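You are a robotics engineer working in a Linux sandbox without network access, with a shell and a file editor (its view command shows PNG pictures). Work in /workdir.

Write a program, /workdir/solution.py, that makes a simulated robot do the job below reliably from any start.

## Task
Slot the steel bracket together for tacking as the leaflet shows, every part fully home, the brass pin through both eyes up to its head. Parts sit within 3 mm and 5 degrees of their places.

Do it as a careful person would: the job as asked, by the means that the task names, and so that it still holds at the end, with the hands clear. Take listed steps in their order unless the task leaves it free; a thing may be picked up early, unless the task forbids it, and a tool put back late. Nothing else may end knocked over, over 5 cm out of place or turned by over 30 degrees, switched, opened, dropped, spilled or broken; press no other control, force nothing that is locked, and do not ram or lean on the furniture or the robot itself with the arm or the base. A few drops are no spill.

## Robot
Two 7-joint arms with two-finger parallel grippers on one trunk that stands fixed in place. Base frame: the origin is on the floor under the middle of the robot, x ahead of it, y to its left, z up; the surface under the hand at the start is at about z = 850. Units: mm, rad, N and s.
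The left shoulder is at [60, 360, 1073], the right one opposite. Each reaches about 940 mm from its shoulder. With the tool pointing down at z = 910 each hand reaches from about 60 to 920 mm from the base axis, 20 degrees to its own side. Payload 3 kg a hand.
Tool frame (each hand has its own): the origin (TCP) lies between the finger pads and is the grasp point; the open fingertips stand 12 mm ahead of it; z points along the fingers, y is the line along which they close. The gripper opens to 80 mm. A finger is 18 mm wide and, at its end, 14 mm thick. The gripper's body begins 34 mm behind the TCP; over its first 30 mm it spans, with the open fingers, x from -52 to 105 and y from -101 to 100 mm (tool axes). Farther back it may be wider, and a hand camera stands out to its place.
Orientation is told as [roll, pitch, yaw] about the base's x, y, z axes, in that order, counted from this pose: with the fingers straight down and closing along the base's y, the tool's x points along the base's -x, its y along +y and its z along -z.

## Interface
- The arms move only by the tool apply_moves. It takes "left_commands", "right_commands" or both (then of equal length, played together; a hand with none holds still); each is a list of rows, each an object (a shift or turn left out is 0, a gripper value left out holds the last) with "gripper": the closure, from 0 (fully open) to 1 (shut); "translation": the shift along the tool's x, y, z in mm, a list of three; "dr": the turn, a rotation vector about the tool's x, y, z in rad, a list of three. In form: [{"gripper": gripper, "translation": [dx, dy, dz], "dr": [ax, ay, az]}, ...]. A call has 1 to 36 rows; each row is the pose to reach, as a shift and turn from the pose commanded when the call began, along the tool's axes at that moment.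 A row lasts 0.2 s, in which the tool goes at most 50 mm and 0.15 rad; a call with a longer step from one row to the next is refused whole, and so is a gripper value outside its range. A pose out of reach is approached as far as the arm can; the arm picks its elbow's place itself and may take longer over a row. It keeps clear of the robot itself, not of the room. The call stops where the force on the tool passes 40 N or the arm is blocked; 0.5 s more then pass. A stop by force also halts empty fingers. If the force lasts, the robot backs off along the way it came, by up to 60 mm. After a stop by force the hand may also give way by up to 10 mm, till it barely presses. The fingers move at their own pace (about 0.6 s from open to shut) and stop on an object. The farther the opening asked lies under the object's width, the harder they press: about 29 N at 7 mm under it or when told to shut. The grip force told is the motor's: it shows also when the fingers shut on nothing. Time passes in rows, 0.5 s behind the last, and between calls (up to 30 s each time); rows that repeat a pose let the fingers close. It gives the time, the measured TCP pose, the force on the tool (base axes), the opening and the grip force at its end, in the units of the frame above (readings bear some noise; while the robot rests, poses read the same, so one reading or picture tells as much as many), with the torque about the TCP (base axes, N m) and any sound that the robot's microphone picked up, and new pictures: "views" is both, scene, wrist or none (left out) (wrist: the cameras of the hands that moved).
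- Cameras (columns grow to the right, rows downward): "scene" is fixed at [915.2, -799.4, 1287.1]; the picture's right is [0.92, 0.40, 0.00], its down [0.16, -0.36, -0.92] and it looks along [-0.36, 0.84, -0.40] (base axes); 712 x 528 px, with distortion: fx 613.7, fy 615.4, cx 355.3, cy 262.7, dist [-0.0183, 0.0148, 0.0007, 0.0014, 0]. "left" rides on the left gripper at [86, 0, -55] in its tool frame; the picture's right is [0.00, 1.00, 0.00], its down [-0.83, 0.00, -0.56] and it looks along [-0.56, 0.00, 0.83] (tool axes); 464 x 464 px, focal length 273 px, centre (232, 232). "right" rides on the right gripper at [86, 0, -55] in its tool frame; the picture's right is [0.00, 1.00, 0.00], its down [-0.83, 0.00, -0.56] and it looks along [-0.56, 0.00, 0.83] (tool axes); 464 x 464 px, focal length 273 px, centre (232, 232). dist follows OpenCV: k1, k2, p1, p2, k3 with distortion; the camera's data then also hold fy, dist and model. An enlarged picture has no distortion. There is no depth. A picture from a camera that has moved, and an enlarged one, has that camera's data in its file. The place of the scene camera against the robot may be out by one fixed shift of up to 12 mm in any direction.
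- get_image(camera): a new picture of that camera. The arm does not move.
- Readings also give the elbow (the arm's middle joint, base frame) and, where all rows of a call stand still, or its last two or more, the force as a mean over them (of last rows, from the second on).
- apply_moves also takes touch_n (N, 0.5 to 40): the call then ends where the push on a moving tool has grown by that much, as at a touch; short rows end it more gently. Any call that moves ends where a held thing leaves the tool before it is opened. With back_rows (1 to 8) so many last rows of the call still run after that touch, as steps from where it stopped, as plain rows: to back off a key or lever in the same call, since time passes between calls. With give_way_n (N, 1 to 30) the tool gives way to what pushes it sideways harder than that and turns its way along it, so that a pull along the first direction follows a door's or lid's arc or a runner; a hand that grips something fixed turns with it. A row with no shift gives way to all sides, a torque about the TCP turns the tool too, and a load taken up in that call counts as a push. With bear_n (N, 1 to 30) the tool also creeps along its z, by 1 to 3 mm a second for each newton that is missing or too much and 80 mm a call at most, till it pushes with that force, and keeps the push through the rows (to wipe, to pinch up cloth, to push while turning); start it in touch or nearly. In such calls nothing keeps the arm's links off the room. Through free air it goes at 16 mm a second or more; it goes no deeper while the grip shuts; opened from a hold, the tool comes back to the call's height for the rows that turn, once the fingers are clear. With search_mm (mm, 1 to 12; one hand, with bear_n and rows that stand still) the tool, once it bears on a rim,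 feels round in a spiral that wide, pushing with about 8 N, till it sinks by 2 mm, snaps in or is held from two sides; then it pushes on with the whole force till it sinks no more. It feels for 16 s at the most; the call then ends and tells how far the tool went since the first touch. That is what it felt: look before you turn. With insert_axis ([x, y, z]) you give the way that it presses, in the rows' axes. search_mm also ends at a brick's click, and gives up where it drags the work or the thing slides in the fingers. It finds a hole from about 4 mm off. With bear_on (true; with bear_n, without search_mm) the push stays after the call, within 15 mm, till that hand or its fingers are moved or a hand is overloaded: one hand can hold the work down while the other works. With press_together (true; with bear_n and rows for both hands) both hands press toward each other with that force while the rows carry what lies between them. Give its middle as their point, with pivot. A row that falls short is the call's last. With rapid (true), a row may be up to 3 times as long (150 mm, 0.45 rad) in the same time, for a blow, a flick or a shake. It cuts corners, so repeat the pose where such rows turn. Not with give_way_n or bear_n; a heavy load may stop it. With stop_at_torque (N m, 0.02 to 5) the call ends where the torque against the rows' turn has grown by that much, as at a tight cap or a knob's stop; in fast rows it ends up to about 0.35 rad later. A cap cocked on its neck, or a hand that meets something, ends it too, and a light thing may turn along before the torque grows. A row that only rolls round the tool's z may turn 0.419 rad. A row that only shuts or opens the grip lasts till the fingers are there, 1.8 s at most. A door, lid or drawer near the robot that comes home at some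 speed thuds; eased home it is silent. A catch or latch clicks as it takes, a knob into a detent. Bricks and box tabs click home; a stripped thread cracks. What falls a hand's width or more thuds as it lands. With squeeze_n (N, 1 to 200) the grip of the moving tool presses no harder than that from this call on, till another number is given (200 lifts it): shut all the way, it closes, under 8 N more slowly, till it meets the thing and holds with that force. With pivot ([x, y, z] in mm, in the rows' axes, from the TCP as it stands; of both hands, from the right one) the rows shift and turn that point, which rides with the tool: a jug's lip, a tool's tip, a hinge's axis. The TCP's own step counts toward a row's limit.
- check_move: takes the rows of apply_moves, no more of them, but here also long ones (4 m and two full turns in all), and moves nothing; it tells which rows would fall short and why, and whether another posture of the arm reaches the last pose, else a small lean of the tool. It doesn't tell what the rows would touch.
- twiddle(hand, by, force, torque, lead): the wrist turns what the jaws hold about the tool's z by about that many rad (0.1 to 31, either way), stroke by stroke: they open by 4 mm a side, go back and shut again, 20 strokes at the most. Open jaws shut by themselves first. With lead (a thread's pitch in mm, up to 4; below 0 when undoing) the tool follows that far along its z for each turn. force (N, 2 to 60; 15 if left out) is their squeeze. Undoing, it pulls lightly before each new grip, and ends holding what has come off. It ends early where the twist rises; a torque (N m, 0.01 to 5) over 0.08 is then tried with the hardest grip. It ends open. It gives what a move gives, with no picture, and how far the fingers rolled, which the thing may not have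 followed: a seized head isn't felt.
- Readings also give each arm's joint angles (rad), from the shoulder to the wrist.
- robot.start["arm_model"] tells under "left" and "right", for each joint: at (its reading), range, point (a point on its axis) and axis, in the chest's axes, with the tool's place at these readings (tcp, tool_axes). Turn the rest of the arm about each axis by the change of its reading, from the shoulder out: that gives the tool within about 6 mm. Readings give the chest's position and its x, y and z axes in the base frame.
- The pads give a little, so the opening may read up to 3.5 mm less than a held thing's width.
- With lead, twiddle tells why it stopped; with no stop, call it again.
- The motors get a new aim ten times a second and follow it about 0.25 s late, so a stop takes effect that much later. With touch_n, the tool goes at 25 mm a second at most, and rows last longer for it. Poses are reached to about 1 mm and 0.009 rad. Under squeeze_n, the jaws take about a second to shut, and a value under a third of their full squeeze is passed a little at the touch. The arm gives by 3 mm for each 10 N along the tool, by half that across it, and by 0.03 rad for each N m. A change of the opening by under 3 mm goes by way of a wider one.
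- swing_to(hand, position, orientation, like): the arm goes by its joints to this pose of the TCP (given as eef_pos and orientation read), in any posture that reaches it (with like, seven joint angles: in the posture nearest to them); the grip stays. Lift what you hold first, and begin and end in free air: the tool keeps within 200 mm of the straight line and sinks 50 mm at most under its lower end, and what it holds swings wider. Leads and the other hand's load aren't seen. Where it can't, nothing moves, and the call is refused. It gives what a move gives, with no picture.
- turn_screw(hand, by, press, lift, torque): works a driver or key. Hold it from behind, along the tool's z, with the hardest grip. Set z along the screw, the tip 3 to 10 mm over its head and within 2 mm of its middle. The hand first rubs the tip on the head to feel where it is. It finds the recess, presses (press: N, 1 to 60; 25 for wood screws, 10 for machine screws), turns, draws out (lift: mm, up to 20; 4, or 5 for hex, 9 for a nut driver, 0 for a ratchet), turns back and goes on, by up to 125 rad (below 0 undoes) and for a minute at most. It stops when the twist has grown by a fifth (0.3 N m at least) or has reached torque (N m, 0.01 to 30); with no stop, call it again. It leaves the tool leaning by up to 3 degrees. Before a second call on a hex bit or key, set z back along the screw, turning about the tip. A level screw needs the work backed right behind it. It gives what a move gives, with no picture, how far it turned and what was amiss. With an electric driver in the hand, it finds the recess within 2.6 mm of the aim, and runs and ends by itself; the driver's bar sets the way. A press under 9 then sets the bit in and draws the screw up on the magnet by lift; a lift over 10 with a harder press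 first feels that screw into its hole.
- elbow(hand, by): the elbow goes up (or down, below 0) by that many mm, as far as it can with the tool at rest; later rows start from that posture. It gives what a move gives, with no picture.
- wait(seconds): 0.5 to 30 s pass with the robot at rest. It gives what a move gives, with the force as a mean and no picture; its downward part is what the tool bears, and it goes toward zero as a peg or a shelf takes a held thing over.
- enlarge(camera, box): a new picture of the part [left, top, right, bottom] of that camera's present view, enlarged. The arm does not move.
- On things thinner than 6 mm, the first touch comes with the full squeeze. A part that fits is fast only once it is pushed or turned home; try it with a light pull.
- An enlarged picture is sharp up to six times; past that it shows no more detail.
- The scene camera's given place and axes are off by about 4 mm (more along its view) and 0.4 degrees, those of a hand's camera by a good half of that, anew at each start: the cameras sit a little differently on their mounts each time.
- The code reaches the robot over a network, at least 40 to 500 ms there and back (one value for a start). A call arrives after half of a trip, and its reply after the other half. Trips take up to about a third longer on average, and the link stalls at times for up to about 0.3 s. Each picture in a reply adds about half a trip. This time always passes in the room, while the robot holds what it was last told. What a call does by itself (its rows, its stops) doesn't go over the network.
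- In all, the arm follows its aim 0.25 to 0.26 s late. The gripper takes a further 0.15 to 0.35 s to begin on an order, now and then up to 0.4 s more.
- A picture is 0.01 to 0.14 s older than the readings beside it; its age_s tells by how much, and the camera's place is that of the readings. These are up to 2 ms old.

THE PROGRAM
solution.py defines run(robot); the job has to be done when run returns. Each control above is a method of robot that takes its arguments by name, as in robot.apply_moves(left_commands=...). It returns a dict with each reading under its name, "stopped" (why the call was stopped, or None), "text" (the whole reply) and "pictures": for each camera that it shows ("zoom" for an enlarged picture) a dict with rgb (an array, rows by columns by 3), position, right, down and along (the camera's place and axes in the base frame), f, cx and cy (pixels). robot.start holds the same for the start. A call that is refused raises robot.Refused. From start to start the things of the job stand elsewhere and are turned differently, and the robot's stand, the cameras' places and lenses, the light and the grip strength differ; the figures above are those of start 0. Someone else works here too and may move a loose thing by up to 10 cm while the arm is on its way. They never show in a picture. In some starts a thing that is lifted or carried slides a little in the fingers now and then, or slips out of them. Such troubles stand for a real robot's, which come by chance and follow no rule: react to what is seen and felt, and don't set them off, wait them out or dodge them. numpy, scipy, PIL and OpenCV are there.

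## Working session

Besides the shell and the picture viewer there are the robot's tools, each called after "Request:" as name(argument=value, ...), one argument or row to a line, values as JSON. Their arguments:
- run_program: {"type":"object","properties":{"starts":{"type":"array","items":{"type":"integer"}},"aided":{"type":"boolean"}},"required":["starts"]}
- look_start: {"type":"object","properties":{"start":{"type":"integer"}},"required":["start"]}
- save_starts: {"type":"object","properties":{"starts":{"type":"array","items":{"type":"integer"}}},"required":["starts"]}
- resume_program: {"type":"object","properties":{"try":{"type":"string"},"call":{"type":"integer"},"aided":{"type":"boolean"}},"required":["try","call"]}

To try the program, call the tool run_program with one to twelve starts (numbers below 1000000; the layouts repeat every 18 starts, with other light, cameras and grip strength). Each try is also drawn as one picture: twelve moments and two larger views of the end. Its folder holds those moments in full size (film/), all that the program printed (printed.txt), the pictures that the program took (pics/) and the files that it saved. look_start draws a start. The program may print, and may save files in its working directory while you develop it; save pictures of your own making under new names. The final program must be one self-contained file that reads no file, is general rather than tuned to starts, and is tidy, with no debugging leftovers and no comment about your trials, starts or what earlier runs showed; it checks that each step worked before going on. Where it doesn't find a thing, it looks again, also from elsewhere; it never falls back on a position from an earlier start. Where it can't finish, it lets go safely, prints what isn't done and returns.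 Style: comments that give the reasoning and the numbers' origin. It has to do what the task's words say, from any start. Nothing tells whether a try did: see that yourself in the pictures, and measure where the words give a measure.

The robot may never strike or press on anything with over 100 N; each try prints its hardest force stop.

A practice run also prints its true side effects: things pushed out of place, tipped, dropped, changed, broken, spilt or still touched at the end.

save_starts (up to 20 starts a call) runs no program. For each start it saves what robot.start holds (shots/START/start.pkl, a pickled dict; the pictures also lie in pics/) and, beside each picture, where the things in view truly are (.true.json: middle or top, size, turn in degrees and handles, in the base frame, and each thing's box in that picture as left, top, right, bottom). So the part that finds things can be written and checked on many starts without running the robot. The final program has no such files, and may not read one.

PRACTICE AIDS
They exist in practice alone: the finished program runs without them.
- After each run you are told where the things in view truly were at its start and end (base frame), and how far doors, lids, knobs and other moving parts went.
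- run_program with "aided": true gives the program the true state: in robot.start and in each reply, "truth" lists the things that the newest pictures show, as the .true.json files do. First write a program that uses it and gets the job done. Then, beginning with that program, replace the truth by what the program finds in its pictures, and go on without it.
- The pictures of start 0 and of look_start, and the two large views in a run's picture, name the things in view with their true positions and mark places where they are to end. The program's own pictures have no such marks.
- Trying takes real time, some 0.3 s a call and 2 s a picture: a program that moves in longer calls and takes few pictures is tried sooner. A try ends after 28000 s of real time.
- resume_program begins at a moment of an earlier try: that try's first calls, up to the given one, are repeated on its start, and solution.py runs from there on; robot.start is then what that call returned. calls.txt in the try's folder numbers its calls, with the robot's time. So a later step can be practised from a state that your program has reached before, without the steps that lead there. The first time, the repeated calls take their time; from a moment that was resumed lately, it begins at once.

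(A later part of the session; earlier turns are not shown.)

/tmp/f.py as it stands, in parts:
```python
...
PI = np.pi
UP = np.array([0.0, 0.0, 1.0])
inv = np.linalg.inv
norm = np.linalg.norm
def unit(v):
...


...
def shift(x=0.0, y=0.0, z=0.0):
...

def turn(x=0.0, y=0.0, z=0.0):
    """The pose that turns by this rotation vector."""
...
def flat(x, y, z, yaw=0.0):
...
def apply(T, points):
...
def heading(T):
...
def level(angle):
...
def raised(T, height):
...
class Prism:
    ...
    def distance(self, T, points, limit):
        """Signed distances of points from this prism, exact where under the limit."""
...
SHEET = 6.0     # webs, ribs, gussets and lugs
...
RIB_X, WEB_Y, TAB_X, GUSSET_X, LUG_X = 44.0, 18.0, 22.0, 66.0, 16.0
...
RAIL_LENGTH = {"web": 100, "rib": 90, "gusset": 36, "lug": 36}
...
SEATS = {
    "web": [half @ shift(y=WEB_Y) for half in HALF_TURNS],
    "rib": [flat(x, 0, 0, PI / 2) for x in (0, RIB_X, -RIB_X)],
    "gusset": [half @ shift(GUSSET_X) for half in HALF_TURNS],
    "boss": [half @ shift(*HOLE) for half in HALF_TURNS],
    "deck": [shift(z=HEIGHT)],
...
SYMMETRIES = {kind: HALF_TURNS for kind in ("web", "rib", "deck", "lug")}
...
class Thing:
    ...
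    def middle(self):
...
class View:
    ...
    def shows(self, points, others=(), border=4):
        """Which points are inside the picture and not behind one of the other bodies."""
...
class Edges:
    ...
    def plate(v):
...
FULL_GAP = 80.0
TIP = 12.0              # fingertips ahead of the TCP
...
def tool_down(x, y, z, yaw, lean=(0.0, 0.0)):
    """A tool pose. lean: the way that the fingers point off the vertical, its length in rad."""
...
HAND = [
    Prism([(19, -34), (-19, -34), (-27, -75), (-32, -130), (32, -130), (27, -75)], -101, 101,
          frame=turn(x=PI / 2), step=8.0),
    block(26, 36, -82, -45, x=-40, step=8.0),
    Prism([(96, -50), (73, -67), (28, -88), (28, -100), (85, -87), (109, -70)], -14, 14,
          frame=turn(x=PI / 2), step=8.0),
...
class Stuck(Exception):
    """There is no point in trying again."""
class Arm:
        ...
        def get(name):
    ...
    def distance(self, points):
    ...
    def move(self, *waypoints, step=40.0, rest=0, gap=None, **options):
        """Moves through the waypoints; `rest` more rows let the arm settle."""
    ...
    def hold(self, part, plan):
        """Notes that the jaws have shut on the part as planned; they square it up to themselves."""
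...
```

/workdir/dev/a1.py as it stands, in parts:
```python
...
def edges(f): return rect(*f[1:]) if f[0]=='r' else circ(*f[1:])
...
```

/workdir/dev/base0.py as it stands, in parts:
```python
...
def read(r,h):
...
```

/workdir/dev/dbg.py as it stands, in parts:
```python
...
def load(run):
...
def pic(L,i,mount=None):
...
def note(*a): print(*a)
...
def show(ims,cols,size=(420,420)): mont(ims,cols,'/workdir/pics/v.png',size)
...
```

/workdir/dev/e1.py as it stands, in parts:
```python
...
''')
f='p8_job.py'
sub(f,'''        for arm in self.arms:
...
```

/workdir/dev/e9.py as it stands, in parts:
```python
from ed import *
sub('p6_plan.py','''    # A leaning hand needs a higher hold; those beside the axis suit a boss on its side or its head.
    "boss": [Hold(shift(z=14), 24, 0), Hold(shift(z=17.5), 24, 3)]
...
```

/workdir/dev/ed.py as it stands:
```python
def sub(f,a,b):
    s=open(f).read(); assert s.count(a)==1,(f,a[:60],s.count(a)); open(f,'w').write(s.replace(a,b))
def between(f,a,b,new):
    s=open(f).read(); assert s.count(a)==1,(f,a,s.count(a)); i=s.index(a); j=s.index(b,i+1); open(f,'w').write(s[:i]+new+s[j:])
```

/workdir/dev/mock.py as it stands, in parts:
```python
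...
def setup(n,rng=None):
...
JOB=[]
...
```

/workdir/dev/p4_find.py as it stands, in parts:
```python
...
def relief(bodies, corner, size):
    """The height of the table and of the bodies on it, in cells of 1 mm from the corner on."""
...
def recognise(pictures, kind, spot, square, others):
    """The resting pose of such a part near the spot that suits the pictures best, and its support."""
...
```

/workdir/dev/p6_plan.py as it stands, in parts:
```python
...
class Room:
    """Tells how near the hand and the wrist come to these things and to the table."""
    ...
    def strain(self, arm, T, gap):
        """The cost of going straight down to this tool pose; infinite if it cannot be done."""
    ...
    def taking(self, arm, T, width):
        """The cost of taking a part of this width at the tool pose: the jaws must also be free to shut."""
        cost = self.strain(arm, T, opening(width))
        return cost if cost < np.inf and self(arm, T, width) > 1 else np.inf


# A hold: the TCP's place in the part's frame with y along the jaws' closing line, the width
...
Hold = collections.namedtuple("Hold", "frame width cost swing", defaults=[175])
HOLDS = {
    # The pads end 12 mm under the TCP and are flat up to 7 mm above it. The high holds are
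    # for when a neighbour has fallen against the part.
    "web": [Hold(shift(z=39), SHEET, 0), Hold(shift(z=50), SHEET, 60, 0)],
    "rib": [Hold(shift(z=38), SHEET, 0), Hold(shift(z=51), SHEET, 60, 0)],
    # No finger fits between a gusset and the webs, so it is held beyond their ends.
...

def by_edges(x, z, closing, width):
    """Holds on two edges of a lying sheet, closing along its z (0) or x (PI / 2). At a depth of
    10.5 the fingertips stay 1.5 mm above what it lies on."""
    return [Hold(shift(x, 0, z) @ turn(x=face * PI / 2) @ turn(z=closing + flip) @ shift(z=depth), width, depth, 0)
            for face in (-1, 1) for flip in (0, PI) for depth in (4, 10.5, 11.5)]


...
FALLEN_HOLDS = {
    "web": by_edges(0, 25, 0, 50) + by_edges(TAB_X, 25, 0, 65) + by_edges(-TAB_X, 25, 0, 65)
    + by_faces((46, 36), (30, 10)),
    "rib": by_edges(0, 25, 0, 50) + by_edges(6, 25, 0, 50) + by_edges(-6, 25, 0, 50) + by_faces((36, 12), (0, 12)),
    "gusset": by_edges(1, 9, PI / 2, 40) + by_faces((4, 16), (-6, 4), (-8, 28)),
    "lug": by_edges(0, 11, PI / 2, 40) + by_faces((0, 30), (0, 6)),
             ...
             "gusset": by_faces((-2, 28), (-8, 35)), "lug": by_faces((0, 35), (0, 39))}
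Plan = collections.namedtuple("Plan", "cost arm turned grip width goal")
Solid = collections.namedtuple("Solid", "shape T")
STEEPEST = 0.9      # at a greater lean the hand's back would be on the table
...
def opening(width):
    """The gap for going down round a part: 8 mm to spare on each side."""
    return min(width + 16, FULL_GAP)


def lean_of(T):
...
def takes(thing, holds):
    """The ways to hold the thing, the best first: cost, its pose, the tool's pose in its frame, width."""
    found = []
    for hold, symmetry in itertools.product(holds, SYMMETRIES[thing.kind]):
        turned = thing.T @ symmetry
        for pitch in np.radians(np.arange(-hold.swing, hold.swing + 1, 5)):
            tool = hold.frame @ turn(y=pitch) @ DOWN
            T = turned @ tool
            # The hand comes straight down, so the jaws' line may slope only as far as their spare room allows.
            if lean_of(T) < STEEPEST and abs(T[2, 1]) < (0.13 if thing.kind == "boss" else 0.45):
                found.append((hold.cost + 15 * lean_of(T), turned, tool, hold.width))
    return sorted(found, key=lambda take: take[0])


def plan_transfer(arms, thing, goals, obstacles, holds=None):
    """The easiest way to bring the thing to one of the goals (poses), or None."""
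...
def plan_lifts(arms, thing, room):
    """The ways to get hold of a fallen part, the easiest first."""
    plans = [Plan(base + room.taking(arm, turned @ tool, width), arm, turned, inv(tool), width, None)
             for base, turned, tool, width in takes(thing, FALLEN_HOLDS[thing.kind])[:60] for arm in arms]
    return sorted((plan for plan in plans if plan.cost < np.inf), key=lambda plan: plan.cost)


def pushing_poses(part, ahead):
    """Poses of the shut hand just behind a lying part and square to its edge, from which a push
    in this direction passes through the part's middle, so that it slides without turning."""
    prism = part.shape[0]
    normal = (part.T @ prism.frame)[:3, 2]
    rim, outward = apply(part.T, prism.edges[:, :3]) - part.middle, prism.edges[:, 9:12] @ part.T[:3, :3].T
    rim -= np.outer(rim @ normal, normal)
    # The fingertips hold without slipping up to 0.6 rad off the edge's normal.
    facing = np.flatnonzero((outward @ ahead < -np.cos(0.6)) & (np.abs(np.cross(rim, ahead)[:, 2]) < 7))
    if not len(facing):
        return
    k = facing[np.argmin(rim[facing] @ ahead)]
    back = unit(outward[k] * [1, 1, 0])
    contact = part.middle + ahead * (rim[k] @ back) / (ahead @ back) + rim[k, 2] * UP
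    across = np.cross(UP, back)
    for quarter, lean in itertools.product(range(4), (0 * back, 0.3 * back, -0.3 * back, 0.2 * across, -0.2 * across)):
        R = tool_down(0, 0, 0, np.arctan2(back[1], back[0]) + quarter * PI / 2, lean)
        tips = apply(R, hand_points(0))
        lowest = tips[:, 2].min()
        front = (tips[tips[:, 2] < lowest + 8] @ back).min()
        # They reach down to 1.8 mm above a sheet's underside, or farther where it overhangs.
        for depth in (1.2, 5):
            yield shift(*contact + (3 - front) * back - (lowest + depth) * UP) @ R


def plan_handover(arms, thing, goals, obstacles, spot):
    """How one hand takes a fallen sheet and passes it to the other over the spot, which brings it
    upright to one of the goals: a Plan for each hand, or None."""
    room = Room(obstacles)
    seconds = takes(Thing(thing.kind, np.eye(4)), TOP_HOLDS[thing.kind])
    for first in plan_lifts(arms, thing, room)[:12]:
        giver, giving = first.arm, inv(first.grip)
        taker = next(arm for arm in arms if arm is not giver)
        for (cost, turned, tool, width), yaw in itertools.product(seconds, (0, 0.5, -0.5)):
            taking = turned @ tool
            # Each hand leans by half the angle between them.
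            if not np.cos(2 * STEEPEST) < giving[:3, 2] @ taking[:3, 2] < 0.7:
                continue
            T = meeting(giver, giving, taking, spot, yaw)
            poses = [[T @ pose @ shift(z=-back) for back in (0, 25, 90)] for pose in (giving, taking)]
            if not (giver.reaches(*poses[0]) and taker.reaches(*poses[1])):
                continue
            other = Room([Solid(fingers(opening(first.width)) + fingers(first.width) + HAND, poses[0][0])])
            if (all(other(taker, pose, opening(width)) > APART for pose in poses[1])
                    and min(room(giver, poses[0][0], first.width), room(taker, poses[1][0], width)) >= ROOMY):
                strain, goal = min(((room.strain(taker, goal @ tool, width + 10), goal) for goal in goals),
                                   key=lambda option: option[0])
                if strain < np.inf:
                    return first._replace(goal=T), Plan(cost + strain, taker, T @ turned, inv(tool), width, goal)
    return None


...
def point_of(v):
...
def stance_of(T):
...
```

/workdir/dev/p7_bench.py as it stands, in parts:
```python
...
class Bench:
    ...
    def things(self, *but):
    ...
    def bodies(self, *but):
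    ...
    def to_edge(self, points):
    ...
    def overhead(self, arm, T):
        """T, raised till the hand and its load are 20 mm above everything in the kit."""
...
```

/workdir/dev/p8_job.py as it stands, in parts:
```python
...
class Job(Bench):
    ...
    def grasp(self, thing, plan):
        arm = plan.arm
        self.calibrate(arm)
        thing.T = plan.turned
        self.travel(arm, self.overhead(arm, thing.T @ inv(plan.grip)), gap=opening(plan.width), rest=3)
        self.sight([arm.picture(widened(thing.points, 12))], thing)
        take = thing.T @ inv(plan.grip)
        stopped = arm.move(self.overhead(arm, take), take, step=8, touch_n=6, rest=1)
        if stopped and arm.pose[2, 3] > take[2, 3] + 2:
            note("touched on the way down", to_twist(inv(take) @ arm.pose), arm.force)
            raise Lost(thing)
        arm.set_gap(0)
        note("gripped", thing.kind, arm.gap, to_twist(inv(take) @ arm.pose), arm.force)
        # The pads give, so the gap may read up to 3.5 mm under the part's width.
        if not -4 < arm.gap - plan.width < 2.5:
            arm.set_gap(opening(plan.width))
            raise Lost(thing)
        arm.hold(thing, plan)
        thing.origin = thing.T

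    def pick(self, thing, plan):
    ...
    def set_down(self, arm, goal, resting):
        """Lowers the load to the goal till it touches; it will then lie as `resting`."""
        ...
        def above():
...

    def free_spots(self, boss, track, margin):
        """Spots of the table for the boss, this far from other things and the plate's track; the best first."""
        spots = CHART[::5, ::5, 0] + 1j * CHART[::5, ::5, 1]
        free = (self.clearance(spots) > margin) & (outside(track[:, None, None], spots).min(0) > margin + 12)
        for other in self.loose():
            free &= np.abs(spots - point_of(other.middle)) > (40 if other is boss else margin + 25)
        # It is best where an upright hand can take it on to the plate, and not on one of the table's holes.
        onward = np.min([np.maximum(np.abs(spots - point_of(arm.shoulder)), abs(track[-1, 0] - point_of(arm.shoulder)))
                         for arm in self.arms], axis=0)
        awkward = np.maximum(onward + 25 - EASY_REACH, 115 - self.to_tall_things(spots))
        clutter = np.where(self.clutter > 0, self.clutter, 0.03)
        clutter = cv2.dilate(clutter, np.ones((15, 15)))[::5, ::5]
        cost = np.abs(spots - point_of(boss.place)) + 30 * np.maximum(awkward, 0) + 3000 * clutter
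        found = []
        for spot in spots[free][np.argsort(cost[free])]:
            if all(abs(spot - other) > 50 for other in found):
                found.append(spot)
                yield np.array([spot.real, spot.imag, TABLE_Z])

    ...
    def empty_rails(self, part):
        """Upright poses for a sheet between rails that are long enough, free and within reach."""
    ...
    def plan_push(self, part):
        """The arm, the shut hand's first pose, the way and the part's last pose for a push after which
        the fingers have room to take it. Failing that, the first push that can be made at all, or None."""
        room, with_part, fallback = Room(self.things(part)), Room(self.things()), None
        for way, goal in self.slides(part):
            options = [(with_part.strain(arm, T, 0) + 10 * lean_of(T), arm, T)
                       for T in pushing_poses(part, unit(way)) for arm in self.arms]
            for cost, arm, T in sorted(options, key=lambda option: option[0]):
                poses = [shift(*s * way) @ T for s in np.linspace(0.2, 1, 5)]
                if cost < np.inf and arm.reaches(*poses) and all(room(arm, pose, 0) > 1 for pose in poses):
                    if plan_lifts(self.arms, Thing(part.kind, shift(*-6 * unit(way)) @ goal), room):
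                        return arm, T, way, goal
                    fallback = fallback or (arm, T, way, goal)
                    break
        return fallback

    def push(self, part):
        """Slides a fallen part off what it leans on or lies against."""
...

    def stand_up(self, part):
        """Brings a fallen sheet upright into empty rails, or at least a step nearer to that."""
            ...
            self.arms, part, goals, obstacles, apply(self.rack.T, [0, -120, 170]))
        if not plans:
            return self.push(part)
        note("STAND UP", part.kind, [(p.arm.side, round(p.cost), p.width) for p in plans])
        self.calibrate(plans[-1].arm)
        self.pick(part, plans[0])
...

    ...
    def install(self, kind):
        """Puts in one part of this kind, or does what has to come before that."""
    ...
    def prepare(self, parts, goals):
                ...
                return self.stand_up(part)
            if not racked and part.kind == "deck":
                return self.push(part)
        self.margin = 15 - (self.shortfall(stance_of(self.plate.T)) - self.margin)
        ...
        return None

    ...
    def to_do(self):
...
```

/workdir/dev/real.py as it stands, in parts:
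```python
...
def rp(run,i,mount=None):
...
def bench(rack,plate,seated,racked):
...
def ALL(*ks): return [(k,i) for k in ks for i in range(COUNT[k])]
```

View /workdir/pics/v.png

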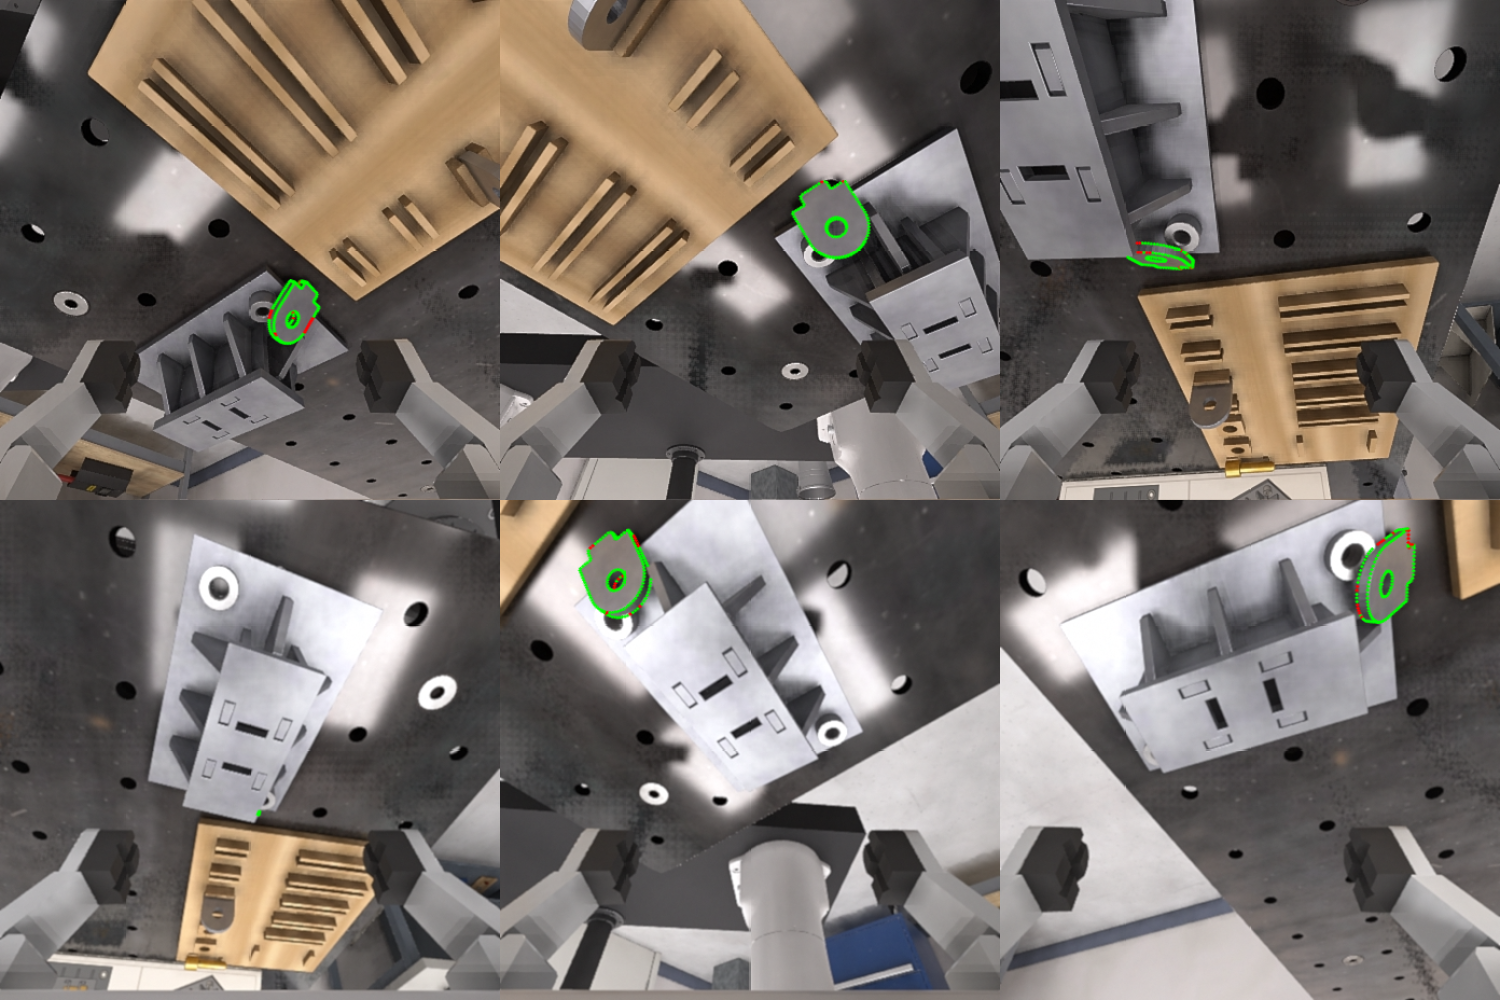

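```bash
cd /workdir/dev; cat > k3.py <<'E'
from real import *
cases=[]
rT,pT,ml,mr=pickle.load(open('s145.pkl','rb')); R='028_start145'
b=bench(rT,pT,ALL('web','rib','gusset','boss','deck'),[7,10])
cases.append((145,b,[rp(R,351,ml)]+[rp(R,i,mr) for i in (354,356,358)],'lug',np.array([517,-176])))
for n,ps,th,kind,xy in pickle.load(open('strays.pkl','rb')):
    if kind in('boss','pin'): continue
    P=[pic(ps,j) for j in range(4)]
    b=Job.__new__(Job); b.parts=[Thing(k,T) for k,T in th if k not in('rack','leaflet','plate')]
    for k,T in th:
        if k in('rack','leaflet','plate'): setattr(b,k,Thing(k,T))
    b.fixtures=Thing('fixtures',[T for k,T,h in ps[3]['things'] if k=='fixtures'][0]); b.last_seen=[]
    cases.append((n,b,P,kind,np.array(xy)[:2]))
if __name__=='__main__':
  rng=np.random.default_rng(0)
  for n,b,P,kind,xy in cases[int(sys.argv[1])::2]:
    c=xy+rng.uniform(-38,38,2); t0=time.time(); out=[]
    for i,j in itertools.product((0,-1,1),repeat=2):
        spot=np.r_[c+80*np.array([i,j]),870]; pp=[p for p in P if p.shows(spot[None])[0]]
        if not pp: out.append('-'); continue
        T,q=recognise(pp,kind,spot,heading(b.rack.T),b.bodies()); out.append('%.2f/%d/%d'%(q,len(pp),norm(Thing(kind,T).middle[:2]-xy)))
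    print(n,kind,' '.join(out),'%.0fs'%(time.time()-t0),flush=True)
E
export OMP_NUM_THREADS=1 OPENBLAS_NUM_THREADS=1; (timeout 500 python3 k3.py 0 > /tmp/a0 2>&1 &  timeout 500 python3 k3.py 1 > /tmp/a1 2>&1; wait); cat /tmp/a0 /tmp/a1
```

```text
145 lug 0.63/2/1 0.27/2/81 0.38/4/41 0.25/2/39 0.30/2/130 0.22/2/114 0.19/4/84 0.26/3/84 0.16/4/118 49s
110 rib 0.74/4/1 0.42/3/87 0.76/4/1 0.29/4/127 0.35/3/149 0.23/3/118 0.74/4/1 0.34/4/82 0.38/3/94 99s
64 rib 0.58/3/3 0.24/4/50 0.49/2/121 0.42/2/82 0.35/3/97 0.75/1/109 0.35/4/105 0.30/4/151 0.44/2/190 77s
66 rib 0.73/4/0 0.44/4/36 0.58/2/139 0.47/2/108 0.32/4/40 0.48/2/99 0.38/4/78 0.33/4/120 0.45/3/163 97s
57 gusset 0.73/2/1 0.41/2/16 0.38/4/151 0.42/2/98 0.23/2/89 0.46/2/120 0.36/4/66 0.25/3/91 0.28/4/99 61s
110 rib 0.73/4/1 0.37/4/83 0.41/3/64 0.25/3/73 0.20/2/93 0.37/2/104 0.25/4/54 0.19/4/176 0.37/4/120 87s
63 web 0.61/2/0 0.36/2/83 0.51/1/88 0.61/1/111 - 0.52/1/98 0.40/2/47 0.32/2/94 0.35/3/29 62s
70 web 0.35/4/16 0.30/4/21 0.29/4/92 0.31/4/77 0.23/3/71 0.33/4/85 0.21/4/91 0.39/4/109 0.22/2/165 140s
75 gusset 0.27/2/27 0.31/2/107 0.38/2/140 0.20/2/33 0.29/1/78 0.18/2/123 0.27/3/107 0.28/3/110 0.29/4/125 58s
```

```bash
cd /workdir/dev; sed -n 70,100p mock.py; cat > gen.py <<'E'
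# random fallen states: the bench before each sheet, the deck and the pin is carried
from mock import *
from scipy.optimize import minimize
def rest(job,part,xy=None,rng=None,T=None):
    prism=part.shape[0]; F=prism.frame@shift(*prism.middle)
    g=np.mgrid[-66:67:2,-66:67:2,0:1].reshape(3,-1).T*1.; g=g[prism.distance(inv(F),g,1)<0]
    pts=np.vstack([g+[0,0,prism.half[2]],g-[0,0,prism.half[2]],apply(inv(F),prism.edges[:,:3])])
    if T is None: R0=turn(z=rng.uniform(0,2*PI))@turn(x=PI*rng.integers(2)*(part.kind!='deck'))
    else: R0=T@F; xy=R0[:2,3].copy(); R0=shift(*-R0[:3,3])@R0
    H=relief(job.bodies(part),xy-90,180)
    def h(v):
        p=apply(turn(v[0],v[1])@R0,pts); return (H[np.round(p[:,1]+90).astype(int),np.round(p[:,0]+90).astype(int)]-p[:,2]).max()+.01*norm(v)
    v=np.zeros(2)
    for s in (.2,.1,.05,.02,.01,.004):
        for _ in range(6):
            c=[v]+[v+s*level(a)[:2] for a in np.arange(16)*PI/8]; w=min(c,key=h)
            if w is v: break
            v=w
    return shift(*xy,h(v))@turn(v[0],v[1])@R0@inv(F)
if __name__=='__main__':
    out=[]; rng=np.random.default_rng(int(sys.argv[1]))
    _p=Job.pick
    def pk(self,part,plan):
        if part.kind in RAIL_LENGTH or part.kind=='deck':
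            for _ in range(20):
                s=rng.uniform(.1,1); xy=(1-s)*part.middle[:2]+s*plan.goal[:2,3]+rng.normal(0,20,2)
                if self.to_edge(point_of(xy))<30: continue
                T=rest(self,part,xy,rng); n=(T@part.shape[0].frame)[2,2]; z=Thing(part.kind,T).middle[2]
                if abs(n)>.55 and (z<888 or rng.random()<.25): break
            th=self.things(); out.append((N,[(t.kind,T if t is part else t.T,None if t.seat is None else [i for i,s in enumerate(SEATS[t.kind]) if s is t.seat][0]) for t in th],th.index(part)))
        _p(self,part,plan)
    Job.pick=pk
    for N in range(int(sys.argv[1]),12,2):
        job=setup(N); JOB[:]=[job]; job.arms[0].calibrated=True
        try:
            while job.to_do()[0]!='pin': job.install(job.to_do()[0])
        except Trouble as e: print(N,e)
        pickle.dump(out,open(f'fall{sys.argv[1]}.pkl','wb'))
    print(len(out))
E
export OMP_NUM_THREADS=1 OPENBLAS_NUM_THREADS=1; time (timeout 550 python3 gen.py 0 > /tmp/a0 2>&1 &  timeout 550 python3 gen.py 1 > /tmp/a1 2>&1; wait); tail -n5 /tmp/a0 /tmp/a1
```

```text
    except Trouble as e: err=repr(e)
    if verbose: print('\n'.join(n for n in NOTES if n.split()[0] in('PLAN','park','hook','!!','relay')))
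    c=lambda k:sum(n.startswith(k) for n in NOTES)
    costs=[float(n.split()[3]) for n in NOTES if n.startswith('PLAN')]
    return f"{len(job.seated())} tows {c('hook ')} parks {c('park')} left {sum(' left' in n for n in NOTES if n.startswith('PLAN'))} maxcost {max(costs or [0]):.0f} plate {job.plate.place[:2].round()} {STAT['rows']*.2:.0f}s room {STAT['worst']:.0f} reach {STAT['reach']:.0f} cpu {time.time()-t0:.0f} {err}"
if __name__=='__main__':
    for n in eval(sys.argv[1]): print(n,dry(setup(n),len(sys.argv)>2),flush=True)
==> /tmp/a0 <==
60

==> /tmp/a1 <==
60
real	1m38.820s
user	2m57.441s
sys	0m1.954s
```

```bash
cd /workdir/dev; cat > tb.py <<'E'
from gen import *
import signal
dbg.settle=lambda p,s,T,o:(T,0)
_ho=Job.hand_over
def ho(self,a,b): self.want=SHEET; _ho(self,a,b)
Job.hand_over=ho
def ex(self,part):
    if part.kind in FALLEN_HOLDS: part.T=rest(self,part,T=part.T)
Job.examine=ex
S=[s for k in (0,1) for s in pickle.load(open(f'/workdir/dev/fall{k}.pkl','rb'))]
try: S+=pickle.load(open('/workdir/dev/fallreal.pkl','rb'))
except Exception: pass
def state(i):
    N,th,j=S[i]; job=setup(N); JOB[:]=[job]; ts=[]
    for k,T,s in th: t=Thing(k,T); t.seat=None if s is None else SEATS[k][s]; ts.append(t)
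    job.rack,job.leaflet,job.fixtures,job.plate=ts[:4]; job.parts=ts[4:]; job.want=1
    for a in job.arms: a.calibrated=True
    return job,ts[j]
def alarm(*a): raise Stuck('cpu')
def draw(job,part,r=110):
    H=relief(job.bodies(part),part.middle[:2]-r,2*r); im=np.dstack([np.clip(40+(H-850)**.6*17,0,255)]*3).astype(np.uint8)
    for p in part.points: im[int(p[1]-part.middle[1]+r),int(p[0]-part.middle[0]+r)]=(255,np.clip((p[2]-850)*5,0,255),0)
    return im[::-1].copy()
if __name__=='__main__':
    signal.signal(signal.SIGALRM,alarm)
    if os.environ.get('NOPUSH'): Job.plan_push=lambda s,p:None
    for i in eval(sys.argv[1]):
        job,part=state(i); NOTES.clear(); t0=time.time(); signal.alarm(int(os.environ.get('CPU',90))); res='LOOP'
        head='%d %s z%.0f t%.0f'%(i,part.kind,part.middle[2]-850,np.degrees(np.arccos(abs((part.T@part.shape[0].frame)[2,2]))))
        try:
            for _ in range(9):
                job.install(part.kind)
                if part.seat is not None or (part.T[2,2]>.99 and part.kind!='deck'): res='ok'; break
        except (Trouble,Stuck) as e: res='FAIL '+str(e)[:20]
        signal.alarm(0)
        print(head,''.join(dict(PLAN='i',PUSH='P',STAN='S',park='b',hook='t',LAYO='L')[n[:4]] for n in NOTES if n[:4] in('PLAN','PUSH','STAN','park','LAYO') or n[:5]=='hook '),res,'%.0fs'%(time.time()-t0),flush=True)
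E
cat > tb.sh <<'E'
export OMP_NUM_THREADS=1 OPENBLAS_NUM_THREADS=1
timeout 560 python3 tb.py "list($1)[0::2]" > /tmp/a0 2>&1 &
timeout 560 python3 tb.py "list($1)[1::2]" > /tmp/a1 2>&1; wait
cat /tmp/a0 /tmp/a1 | sort -n > /tmp/tb.txt; echo ok $(grep -c " ok" /tmp/tb.txt) of $(wc -l < /tmp/tb.txt)
E
time NOPUSH=1 CPU=30 sh tb.sh "range(120)"; grep -v " ok" /tmp/tb.txt | cut -c1-60 | paste - -
```

```text
ok 67 of 120
1 web z11 t0  FAIL no hand gets at a fa 0s	2 rib z26 t11 ii FAIL no hand gets at a fa 0s
3 rib z23 t12 i FAIL no hand gets at a fa 0s	4 rib z13 t15  FAIL no hand gets at a fa 0s
5 gusset z26 t53  FAIL no hand gets at a fa 0s	15 gusset z14 t35  FAIL no hand gets at a fa 0s
16 gusset z11 t0  FAIL no hand gets at a fa 0s	21 web z14 t2  FAIL no hand gets at a fa 0s
22 rib z13 t4  FAIL no hand gets at a fa 0s	25 gusset z66 t31  FAIL no hand gets at a fa 0s
26 gusset z11 t0  FAIL no hand gets at a fa 0s	28 lug z16 t30  FAIL no hand gets at a fa 0s
29 lug z17 t34  FAIL no hand gets at a fa 0s	31 web z11 t0  FAIL no hand gets at a fa 0s
34 rib z23 t13  FAIL no hand gets at a fa 0s	35 gusset z11 t19 i FAIL no hand gets at a fa 0s
36 gusset z9 t15  FAIL no hand gets at a fa 0s	38 lug z3 t0 i FAIL no hand gets at a fa 0s
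39 lug z15 t0  FAIL no hand gets at a fa 0s	40 web z21 t12 i FAIL no hand gets at a fa 0s
41 web z19 t18  FAIL no hand gets at a fa 0s	43 rib z32 t55 i FAIL no hand gets at a fa 0s
44 rib z18 t37  FAIL no hand gets at a fa 0s	46 gusset z7 t11  FAIL no hand gets at a fa 0s
50 web z74 t28  FAIL no hand gets at a fa 0s	52 rib z40 t56  FAIL no hand gets at a fa 0s
54 rib z35 t41  FAIL no hand gets at a fa 0s	55 gusset z11 t0  FAIL no hand gets at a fa 0s
56 gusset z66 t35  FAIL no hand gets at a fa 0s	58 lug z17 t27 i FAIL no hand gets at a fa 0s
59 lug z15 t28  FAIL no hand gets at a fa 0s	69 lug z25 t23  FAIL no hand gets at a fa 2s
72 rib z9 t7  FAIL no hand gets at a fa 0s	73 rib z24 t44  FAIL no hand gets at a fa 0s
74 rib z9 t14  FAIL no hand gets at a fa 0s	75 gusset z3 t0  FAIL no hand gets at a fa 0s
76 gusset z10 t14  FAIL no hand gets at a fa 0s	79 lug z74 t38  FAIL no hand gets at a fa 0s
81 web z35 t36  FAIL no hand gets at a fa 0s	83 rib z14 t4  FAIL no hand gets at a fa 0s
85 gusset z15 t0 i FAIL no hand gets at a fa 0s	86 gusset z11 t0  FAIL no hand gets at a fa 0s
88 lug z23 t25 i FAIL no hand gets at a fa 0s	92 rib z21 t9  FAIL no hand gets at a fa 0s
95 gusset z61 t8  FAIL no hand gets at a fa 0s	96 gusset z19 t29  FAIL no hand gets at a fa 0s
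99 lug z13 t24  FAIL no hand gets at a fa 0s	102 rib z25 t37  FAIL no hand gets at a fa 0s
104 rib z7 t9  FAIL no hand gets at a fa 0s	105 gusset z10 t15  FAIL no hand gets at a fa 0s
106 gusset z21 t23  FAIL no hand gets at a fa 0s	114 rib z16 t8  FAIL no hand gets at a fa 0s
119 lug z11 t21  FAIL no hand gets at a fa 0s	
real	0m38.387s
user	1m11.082s
sys	0m0.592s
```

```bash
cd /workdir/dev; cat > tv.py <<'E'
from tb import *
ids=eval(sys.argv[1]) if len(sys.argv)>1 else [int(l.split()[0]) for l in open('/tmp/tb.txt') if ' ok' not in l and l[0].isdigit()]
ims=[]
for i in ids[:54]:
    job,part=state(i); im=draw(job,part,88); n=len(plan_lifts(job.arms,part,Room(job.things(part))))
    cv2.putText(im,'%d L%d g%d'%(i,n,len(job.empty_rails(part)) if part.kind!='deck' else 0),(2,12),0,.45,(0,255,255)); ims.append(im)
k=9 if len(ims)>24 else 6
show(ims,k,(1584//k,)*2)
E
python3 tv.py
```

```text
(no output)
```

View /workdir/pics/v.png

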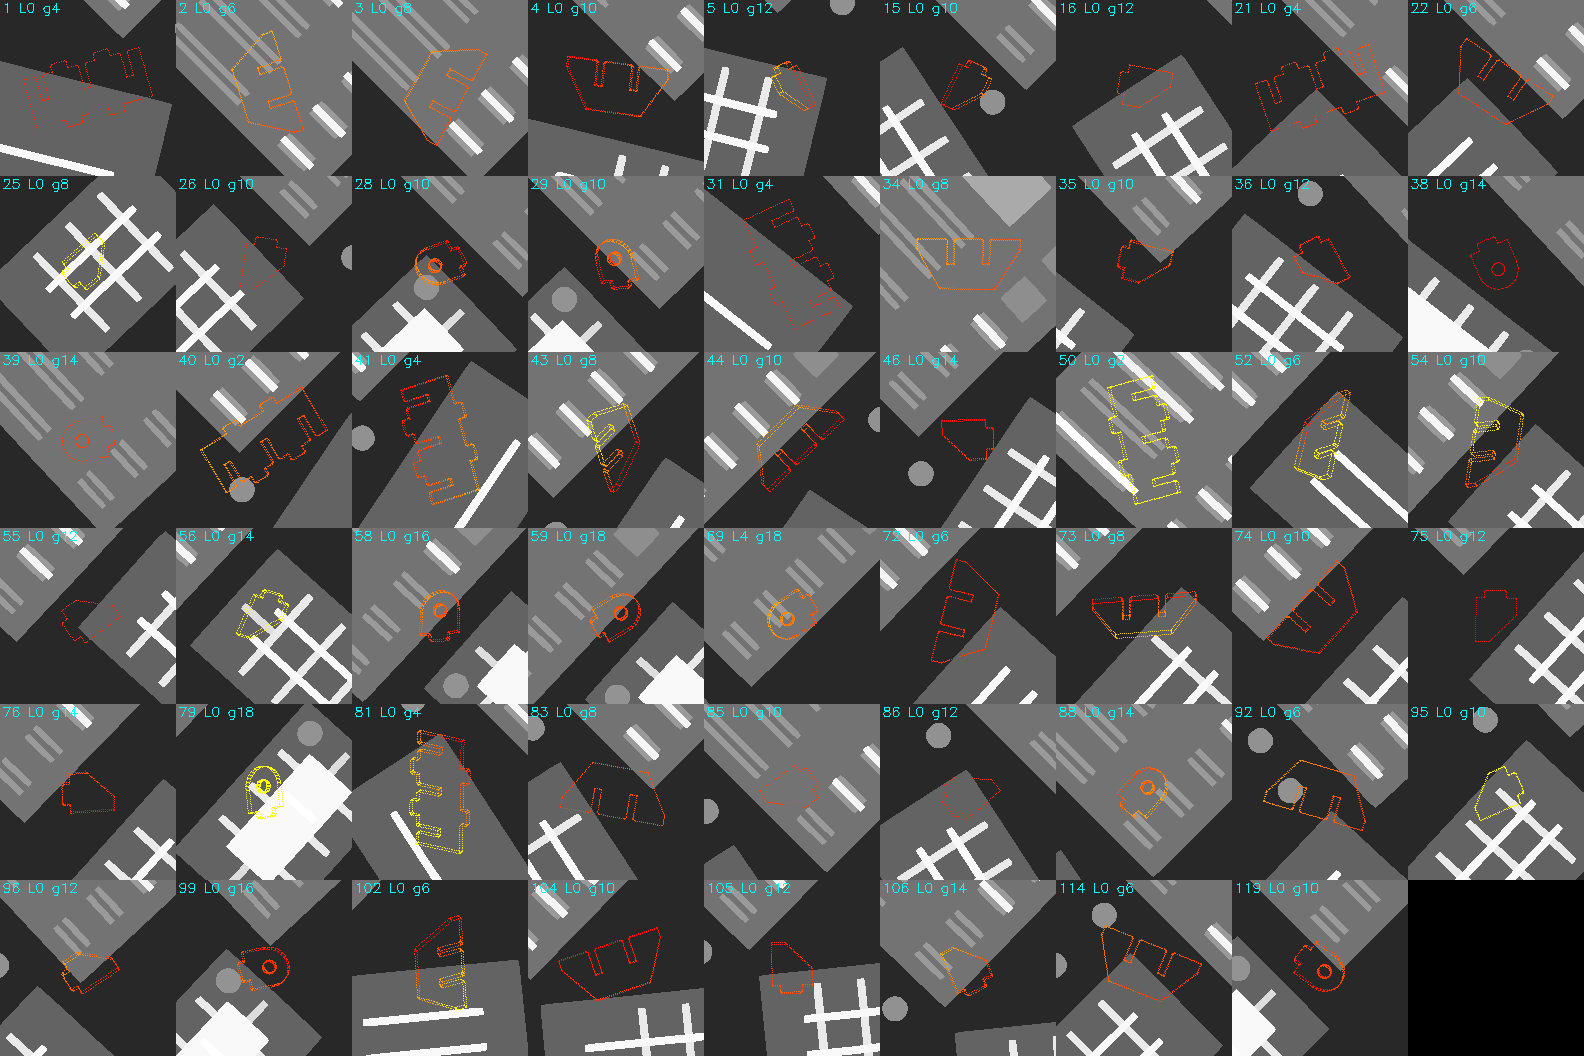

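```bash
cd /workdir/dev; cat > e10.py <<'E'
from ed import *
s=open('p6_plan.py').read()
a=s.index('def by_edges'); b=s.index('Plan = collections')
s=s[:a]+'''def by_edges(closing, width, *points):
    """Holds on two edges of a lying sheet, closing at this angle to its z through each of the points.

    The fingertips, or their corners if the hand is pitched, go so deep beyond the sheet's middle
    plane; at 1.5 they stay as far above what it lies on.
    """
    return [Hold(shift(x, 0, z) @ turn(y=closing) @ turn(x=face * PI / 2) @ turn(z=flip) @ shift(z=-depth)
                 @ turn(y=pitch) @ shift(-9 * np.sign(pitch), 0, TIP), width, cost + 2 * k + 40 * abs(pitch), 0)
            for k, (x, z) in enumerate(points) for face in (-1, 1) for flip in (0, PI)
            for depth, cost in ((8, 4), (4, 6), (1.5, 10), (0.5, 12))
            for pitch in (0, -0.3, 0.3, -0.6, 0.6) if depth > 1 or not pitch]


def by_faces(*points):
    return [Hold(flat(x, 0, z, yaw), SHEET, 2 * k) for k, (x, z) in enumerate(points) for yaw in (0, PI)]


# A sheet that has fallen is taken as it lies or stands, and passed on to be held along its top.
# In the slanting holds, a pad meets a corner or two opposite the slope or the rounding.
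FALLEN_HOLDS = {
    "web": by_edges(0, 50, (0, 25), (42, 25)) + by_edges(0, 65, (TAB_X, 25), (12, 25), (32, 25))
    + by_faces((20, 40), (20, 10), (48, 38), (48, 12)),
    "rib": by_edges(0, 50, (0, 25), (8, 25), (18, 25), (26, 25)) + by_faces((0, 38), (0, 12), (38, 12), (22, 38)),
    "gusset": by_edges(PI / 2, 40, (1, 9), (1, 18), (1, 0)) + by_edges(0, 51.5, (-7, 18.25), (-13, 18.25))
    + by_edges(0.793, 40.8, (-2.1, 12), (-7.7, 17.7)) + by_faces((-8, 32), (-8, 6), (10, 8)),
    "lug": by_edges(PI / 2, 40, (0, 11), (0, 22), (0, 1)) + by_edges(0, 51.5, (0, 18.25))
    + [hold for side in (-1, 1) for hold in by_edges(side * 0.58, 51, (-side * 2, 18.7))]
    + by_faces((0, 34), (0, 4), (10, 14)),
    "deck": HOLDS["deck"] + [Hold(shift(x, 0, z), 56, z + 10) for x in (-30, 30) for z in (7, 13.5, 15.5)],
}
TOP_HOLDS = {"web": by_faces((20, 40), (32, 40), (44, 40)), "rib": by_faces((14, 40), (22, 36), (32, 24)),
             "gusset": by_faces((-2, 28), (-8, 35)), "lug": by_faces((0, 35), (0, 39))}
'''+s[b:]
open('p6_plan.py','w').write(s)
sub('p6_plan.py','''    """The gap for going down round a part: 8 mm to spare on each side."""
    return min(width + 16, FULL_GAP)
''','''    """The gap for going down round a part: 8 mm to spare on each side, 5 round a flat one that cannot wobble."""
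    return width + (16 if width < 30 else 10)


def just_before(T):
    """Where the fingers begin their last 12 mm to T. If the jaws' line slopes, that is not straight above."""
    return shift(*12 * unit(UP - T[2, 1] * T[:3, 1])) @ T
''')
sub('p6_plan.py','''        cost = self.strain(arm, T, opening(width))
''','''        cost = self.strain(arm, T, opening(width))
        if cost < np.inf and abs(T[2, 1]) > 0.1:
            cost = max(cost, self.strain(arm, just_before(T), opening(width)))
''')
sub('p6_plan.py','''            # The hand comes straight down, so the jaws' line may slope only as far as their spare room allows.
            if lean_of(T) < STEEPEST and abs(T[2, 1]) < (0.13 if thing.kind == "boss" else 0.45):
''','''            # A boss would roll from between sloping jaws, and no part may reach up to the palm.
            if (lean_of(T) < STEEPEST and (thing.kind != "boss" or abs(T[2, 1]) < 0.13)
                    and (hold.width > SHEET or HAND[0].distance(tool, thing.edges, 3).min() > 2)):
''')
sub('p6_plan.py','''    """The ways to get hold of a fallen part, the easiest first."""
    plans = [Plan(base + room.taking(arm, turned @ tool, width), arm, turned, inv(tool), width, None)
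             for base, turned, tool, width in takes(thing, FALLEN_HOLDS[thing.kind])[:60] for arm in arms]
    return sorted((plan for plan in plans if plan.cost < np.inf), key=lambda plan: plan.cost)
''','''    """The ways to get hold of a fallen part, the best holds first."""
    for (base, turned, tool, width), arm in itertools.product(takes(thing, FALLEN_HOLDS[thing.kind]), arms):
        cost = base + room.taking(arm, turned @ tool, width)
        if cost < np.inf:
            yield Plan(cost, arm, turned, inv(tool), width, None)
''')
sub('p6_plan.py','''    for first in plan_lifts(arms, thing, room)[:12]:''','''    for first in sorted(itertools.islice(plan_lifts(arms, thing, room), 30), key=lambda plan: plan.cost):''')
sub('p8_job.py','''        stopped = arm.move(self.overhead(arm, take), take, step=8, touch_n=6, rest=1)''','''        stopped = arm.move(self.overhead(arm, just_before(take)), just_before(take), take, step=8, touch_n=6, rest=1)''')
sub('p8_job.py','''if plan_lifts(self.arms, Thing(part.kind, shift(*-6 * unit(way)) @ goal), room):''','''if any(plan_lifts(self.arms, Thing(part.kind, shift(*-6 * unit(way)) @ goal), room)):''')
sub('p8_job.py','''        prism = part.shape[0]
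        normal = (part.T @ prism.frame)[:3, 2]
        laid = shift(*part.middle) @ turn(*np.cross(normal * np.sign(normal[2]), UP)) @ shift(*-part.middle) @ part.T
''','''        prism, laid = part.shape[0], levelled(part)
''')
sub('p6_plan.py','''def pushing_poses(''','''def levelled(part):
    """The flat part's pose after the least turn about its middle that makes it level."""
    normal = (part.T @ part.shape[0].frame)[:3, 2]
    axis = unit(np.cross(normal, UP)) * np.copysign(1, normal[2])
    return shift(*part.middle) @ turn(*axis * np.arccos(min(abs(normal[2]), 1))) @ shift(*-part.middle) @ part.T


def pushing_poses(''')
sub('p8_job.py','''    def free_spots(self, boss, track, margin):
        """Spots of the table for the boss,''','''    def free_spots(self, part, track, margin):
        """Spots of the table for the part,''')
sub('p8_job.py','(40 if other is boss else margin + 25)','(40 if other is part else margin + 25)')
sub('p8_job.py','cost = np.abs(spots - point_of(boss.place)) + 30','cost = np.abs(spots - point_of(part.place)) + 30')
sub('p8_job.py','''    def stand_up(self, part):''','''    def lay_out(self, part):
        """Lays a fallen part flat in the open, where it can be taken anew by a better hold."""
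        prism, laid = part.shape[0], shift(*-part.middle) @ levelled(part)
        spots = self.free_spots(part, stance_of(self.plate.T)[None], norm(prism.half) + 35)
        for spot in itertools.islice(spots, 3):
            poses = [flat(*spot + prism.half[2] * UP, k * PI / 6) @ laid for k in range(12)]
            room, best_hold = Room(self.things(part)), FALLEN_HOLDS[part.kind][0].frame
            # The hand's body needs room along the best hold's closing line.
            poses = [T for T in poses if Room(self.parts, table=False)(
                self.arms[0], tool_down(*spot + 20 * UP, heading(T @ best_hold @ turn(z=PI / 2)) - PI / 2), 60) > 15]
            # Fingertips that stand out beyond the part meet the table first.
            goals = [raised(T, height) for height in (0, 7) for T in poses]
            plan = plan_transfer(self.arms, part, goals, self.things(part), FALLEN_HOLDS[part.kind])
            if plan:
                note("LAYOUT", part.kind, plan.arm.side, plan.cost, plan.width, spot)
                self.pick(part, plan)
                return self.set_down(plan.arm, plan.goal, raised(plan.goal, poses[0][2, 3] - plan.goal[2, 3]))
        return self.push(part)

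    def stand_up(self, part):''')
sub('p8_job.py','''        if not plans:
            return self.push(part)
''','''        if not plans:
            return self.lay_out(part)
''')
sub('p8_job.py','''            if not racked and part.kind == "deck":
                return self.push(part)''','''            if not racked and part.kind == "deck":
                return self.lay_out(part)''')
sub('p8_job.py','goals = [raised(T, height) for height in (0, 7) for T in poses]','goals = [raised(T, h) @ half for h in (0, 7) for T in poses for half in SYMMETRIES[part.kind]]')
E
python3 e10.py; sed -i 's/n=len(plan_lifts(job.arms,part,Room(job.things(part))))/n=len(list(plan_lifts(job.arms,part,Room(job.things(part)))))/' tv.py; grep -v " ok" /tmp/tb.txt | cut -d' ' -f1 | tr '\n' ',' > /tmp/hard; time NOPUSH=1 CPU=60 sh tb.sh "[$(cat /tmp/hard)]"; cat /tmp/tb.txt | sed 's/no hand gets at a fa//' | paste - - -
```

```text
ok 36 of 53
1 web z11 t0  FAIL  4s	2 rib z26 t11 iiS ok 2s	3 rib z23 t12 i FAIL  3s
4 rib z13 t15  FAIL  2s	5 gusset z26 t53 LiS ok 5s	15 gusset z14 t35  FAIL  3s
16 gusset z11 t0 S ok 6s	21 web z14 t2 S ok 2s	22 rib z13 t4  FAIL  3s
25 gusset z66 t31 LiS ok 17s	26 gusset z11 t0 S ok 2s	28 lug z16 t30 LiS ok 30s
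29 lug z17 t34 LS ok 27s	31 web z11 t0  FAIL  3s	34 rib z23 t13 S ok 2s
35 gusset z11 t19 iS ok 3s	36 gusset z9 t15 LS ok 7s	38 lug z3 t0 iLLS ok 55s
39 lug z15 t0 LS ok 32s	40 web z21 t12 i FAIL  3s	41 web z19 t18 S ok 1s
43 rib z32 t55 iS ok 2s	44 rib z18 t37  FAIL  3s	46 gusset z7 t11  FAIL  3s
50 web z74 t28 S ok 3s	52 rib z40 t56  FAIL  2s	54 rib z35 t41 S ok 3s
55 gusset z11 t0 LiS ok 7s	56 gusset z66 t35 LS ok 15s	58 lug z17 t27 iLLS ok 43s
59 lug z15 t28 LS ok 14s	69 lug z25 t23 S ok 19s	72 rib z9 t7  FAIL  3s
73 rib z24 t44  FAIL  3s	74 rib z9 t14  FAIL  2s	75 gusset z3 t0  FAIL  1s
76 gusset z10 t14 S ok 2s	79 lug z74 t38 LS ok 14s	81 web z35 t36 S ok 2s
83 rib z14 t4  FAIL  2s	85 gusset z15 t0 iLS ok 9s	86 gusset z11 t0  FAIL  2s
88 lug z23 t25 iLS ok 19s	92 rib z21 t9 S ok 2s	95 gusset z61 t8 S ok 3s
96 gusset z19 t29 LS ok 5s	99 lug z13 t24 LS ok 12s	102 rib z25 t37 S ok 1s
104 rib z7 t9  FAIL  2s	105 gusset z10 t15 S ok 1s	106 gusset z21 t23 LS ok 15s
114 rib z16 t8 S ok 1s	119 lug z11 t21 LS ok 21s	
real	3m50.055s
user	7m25.906s
sys	0m0.383s
```

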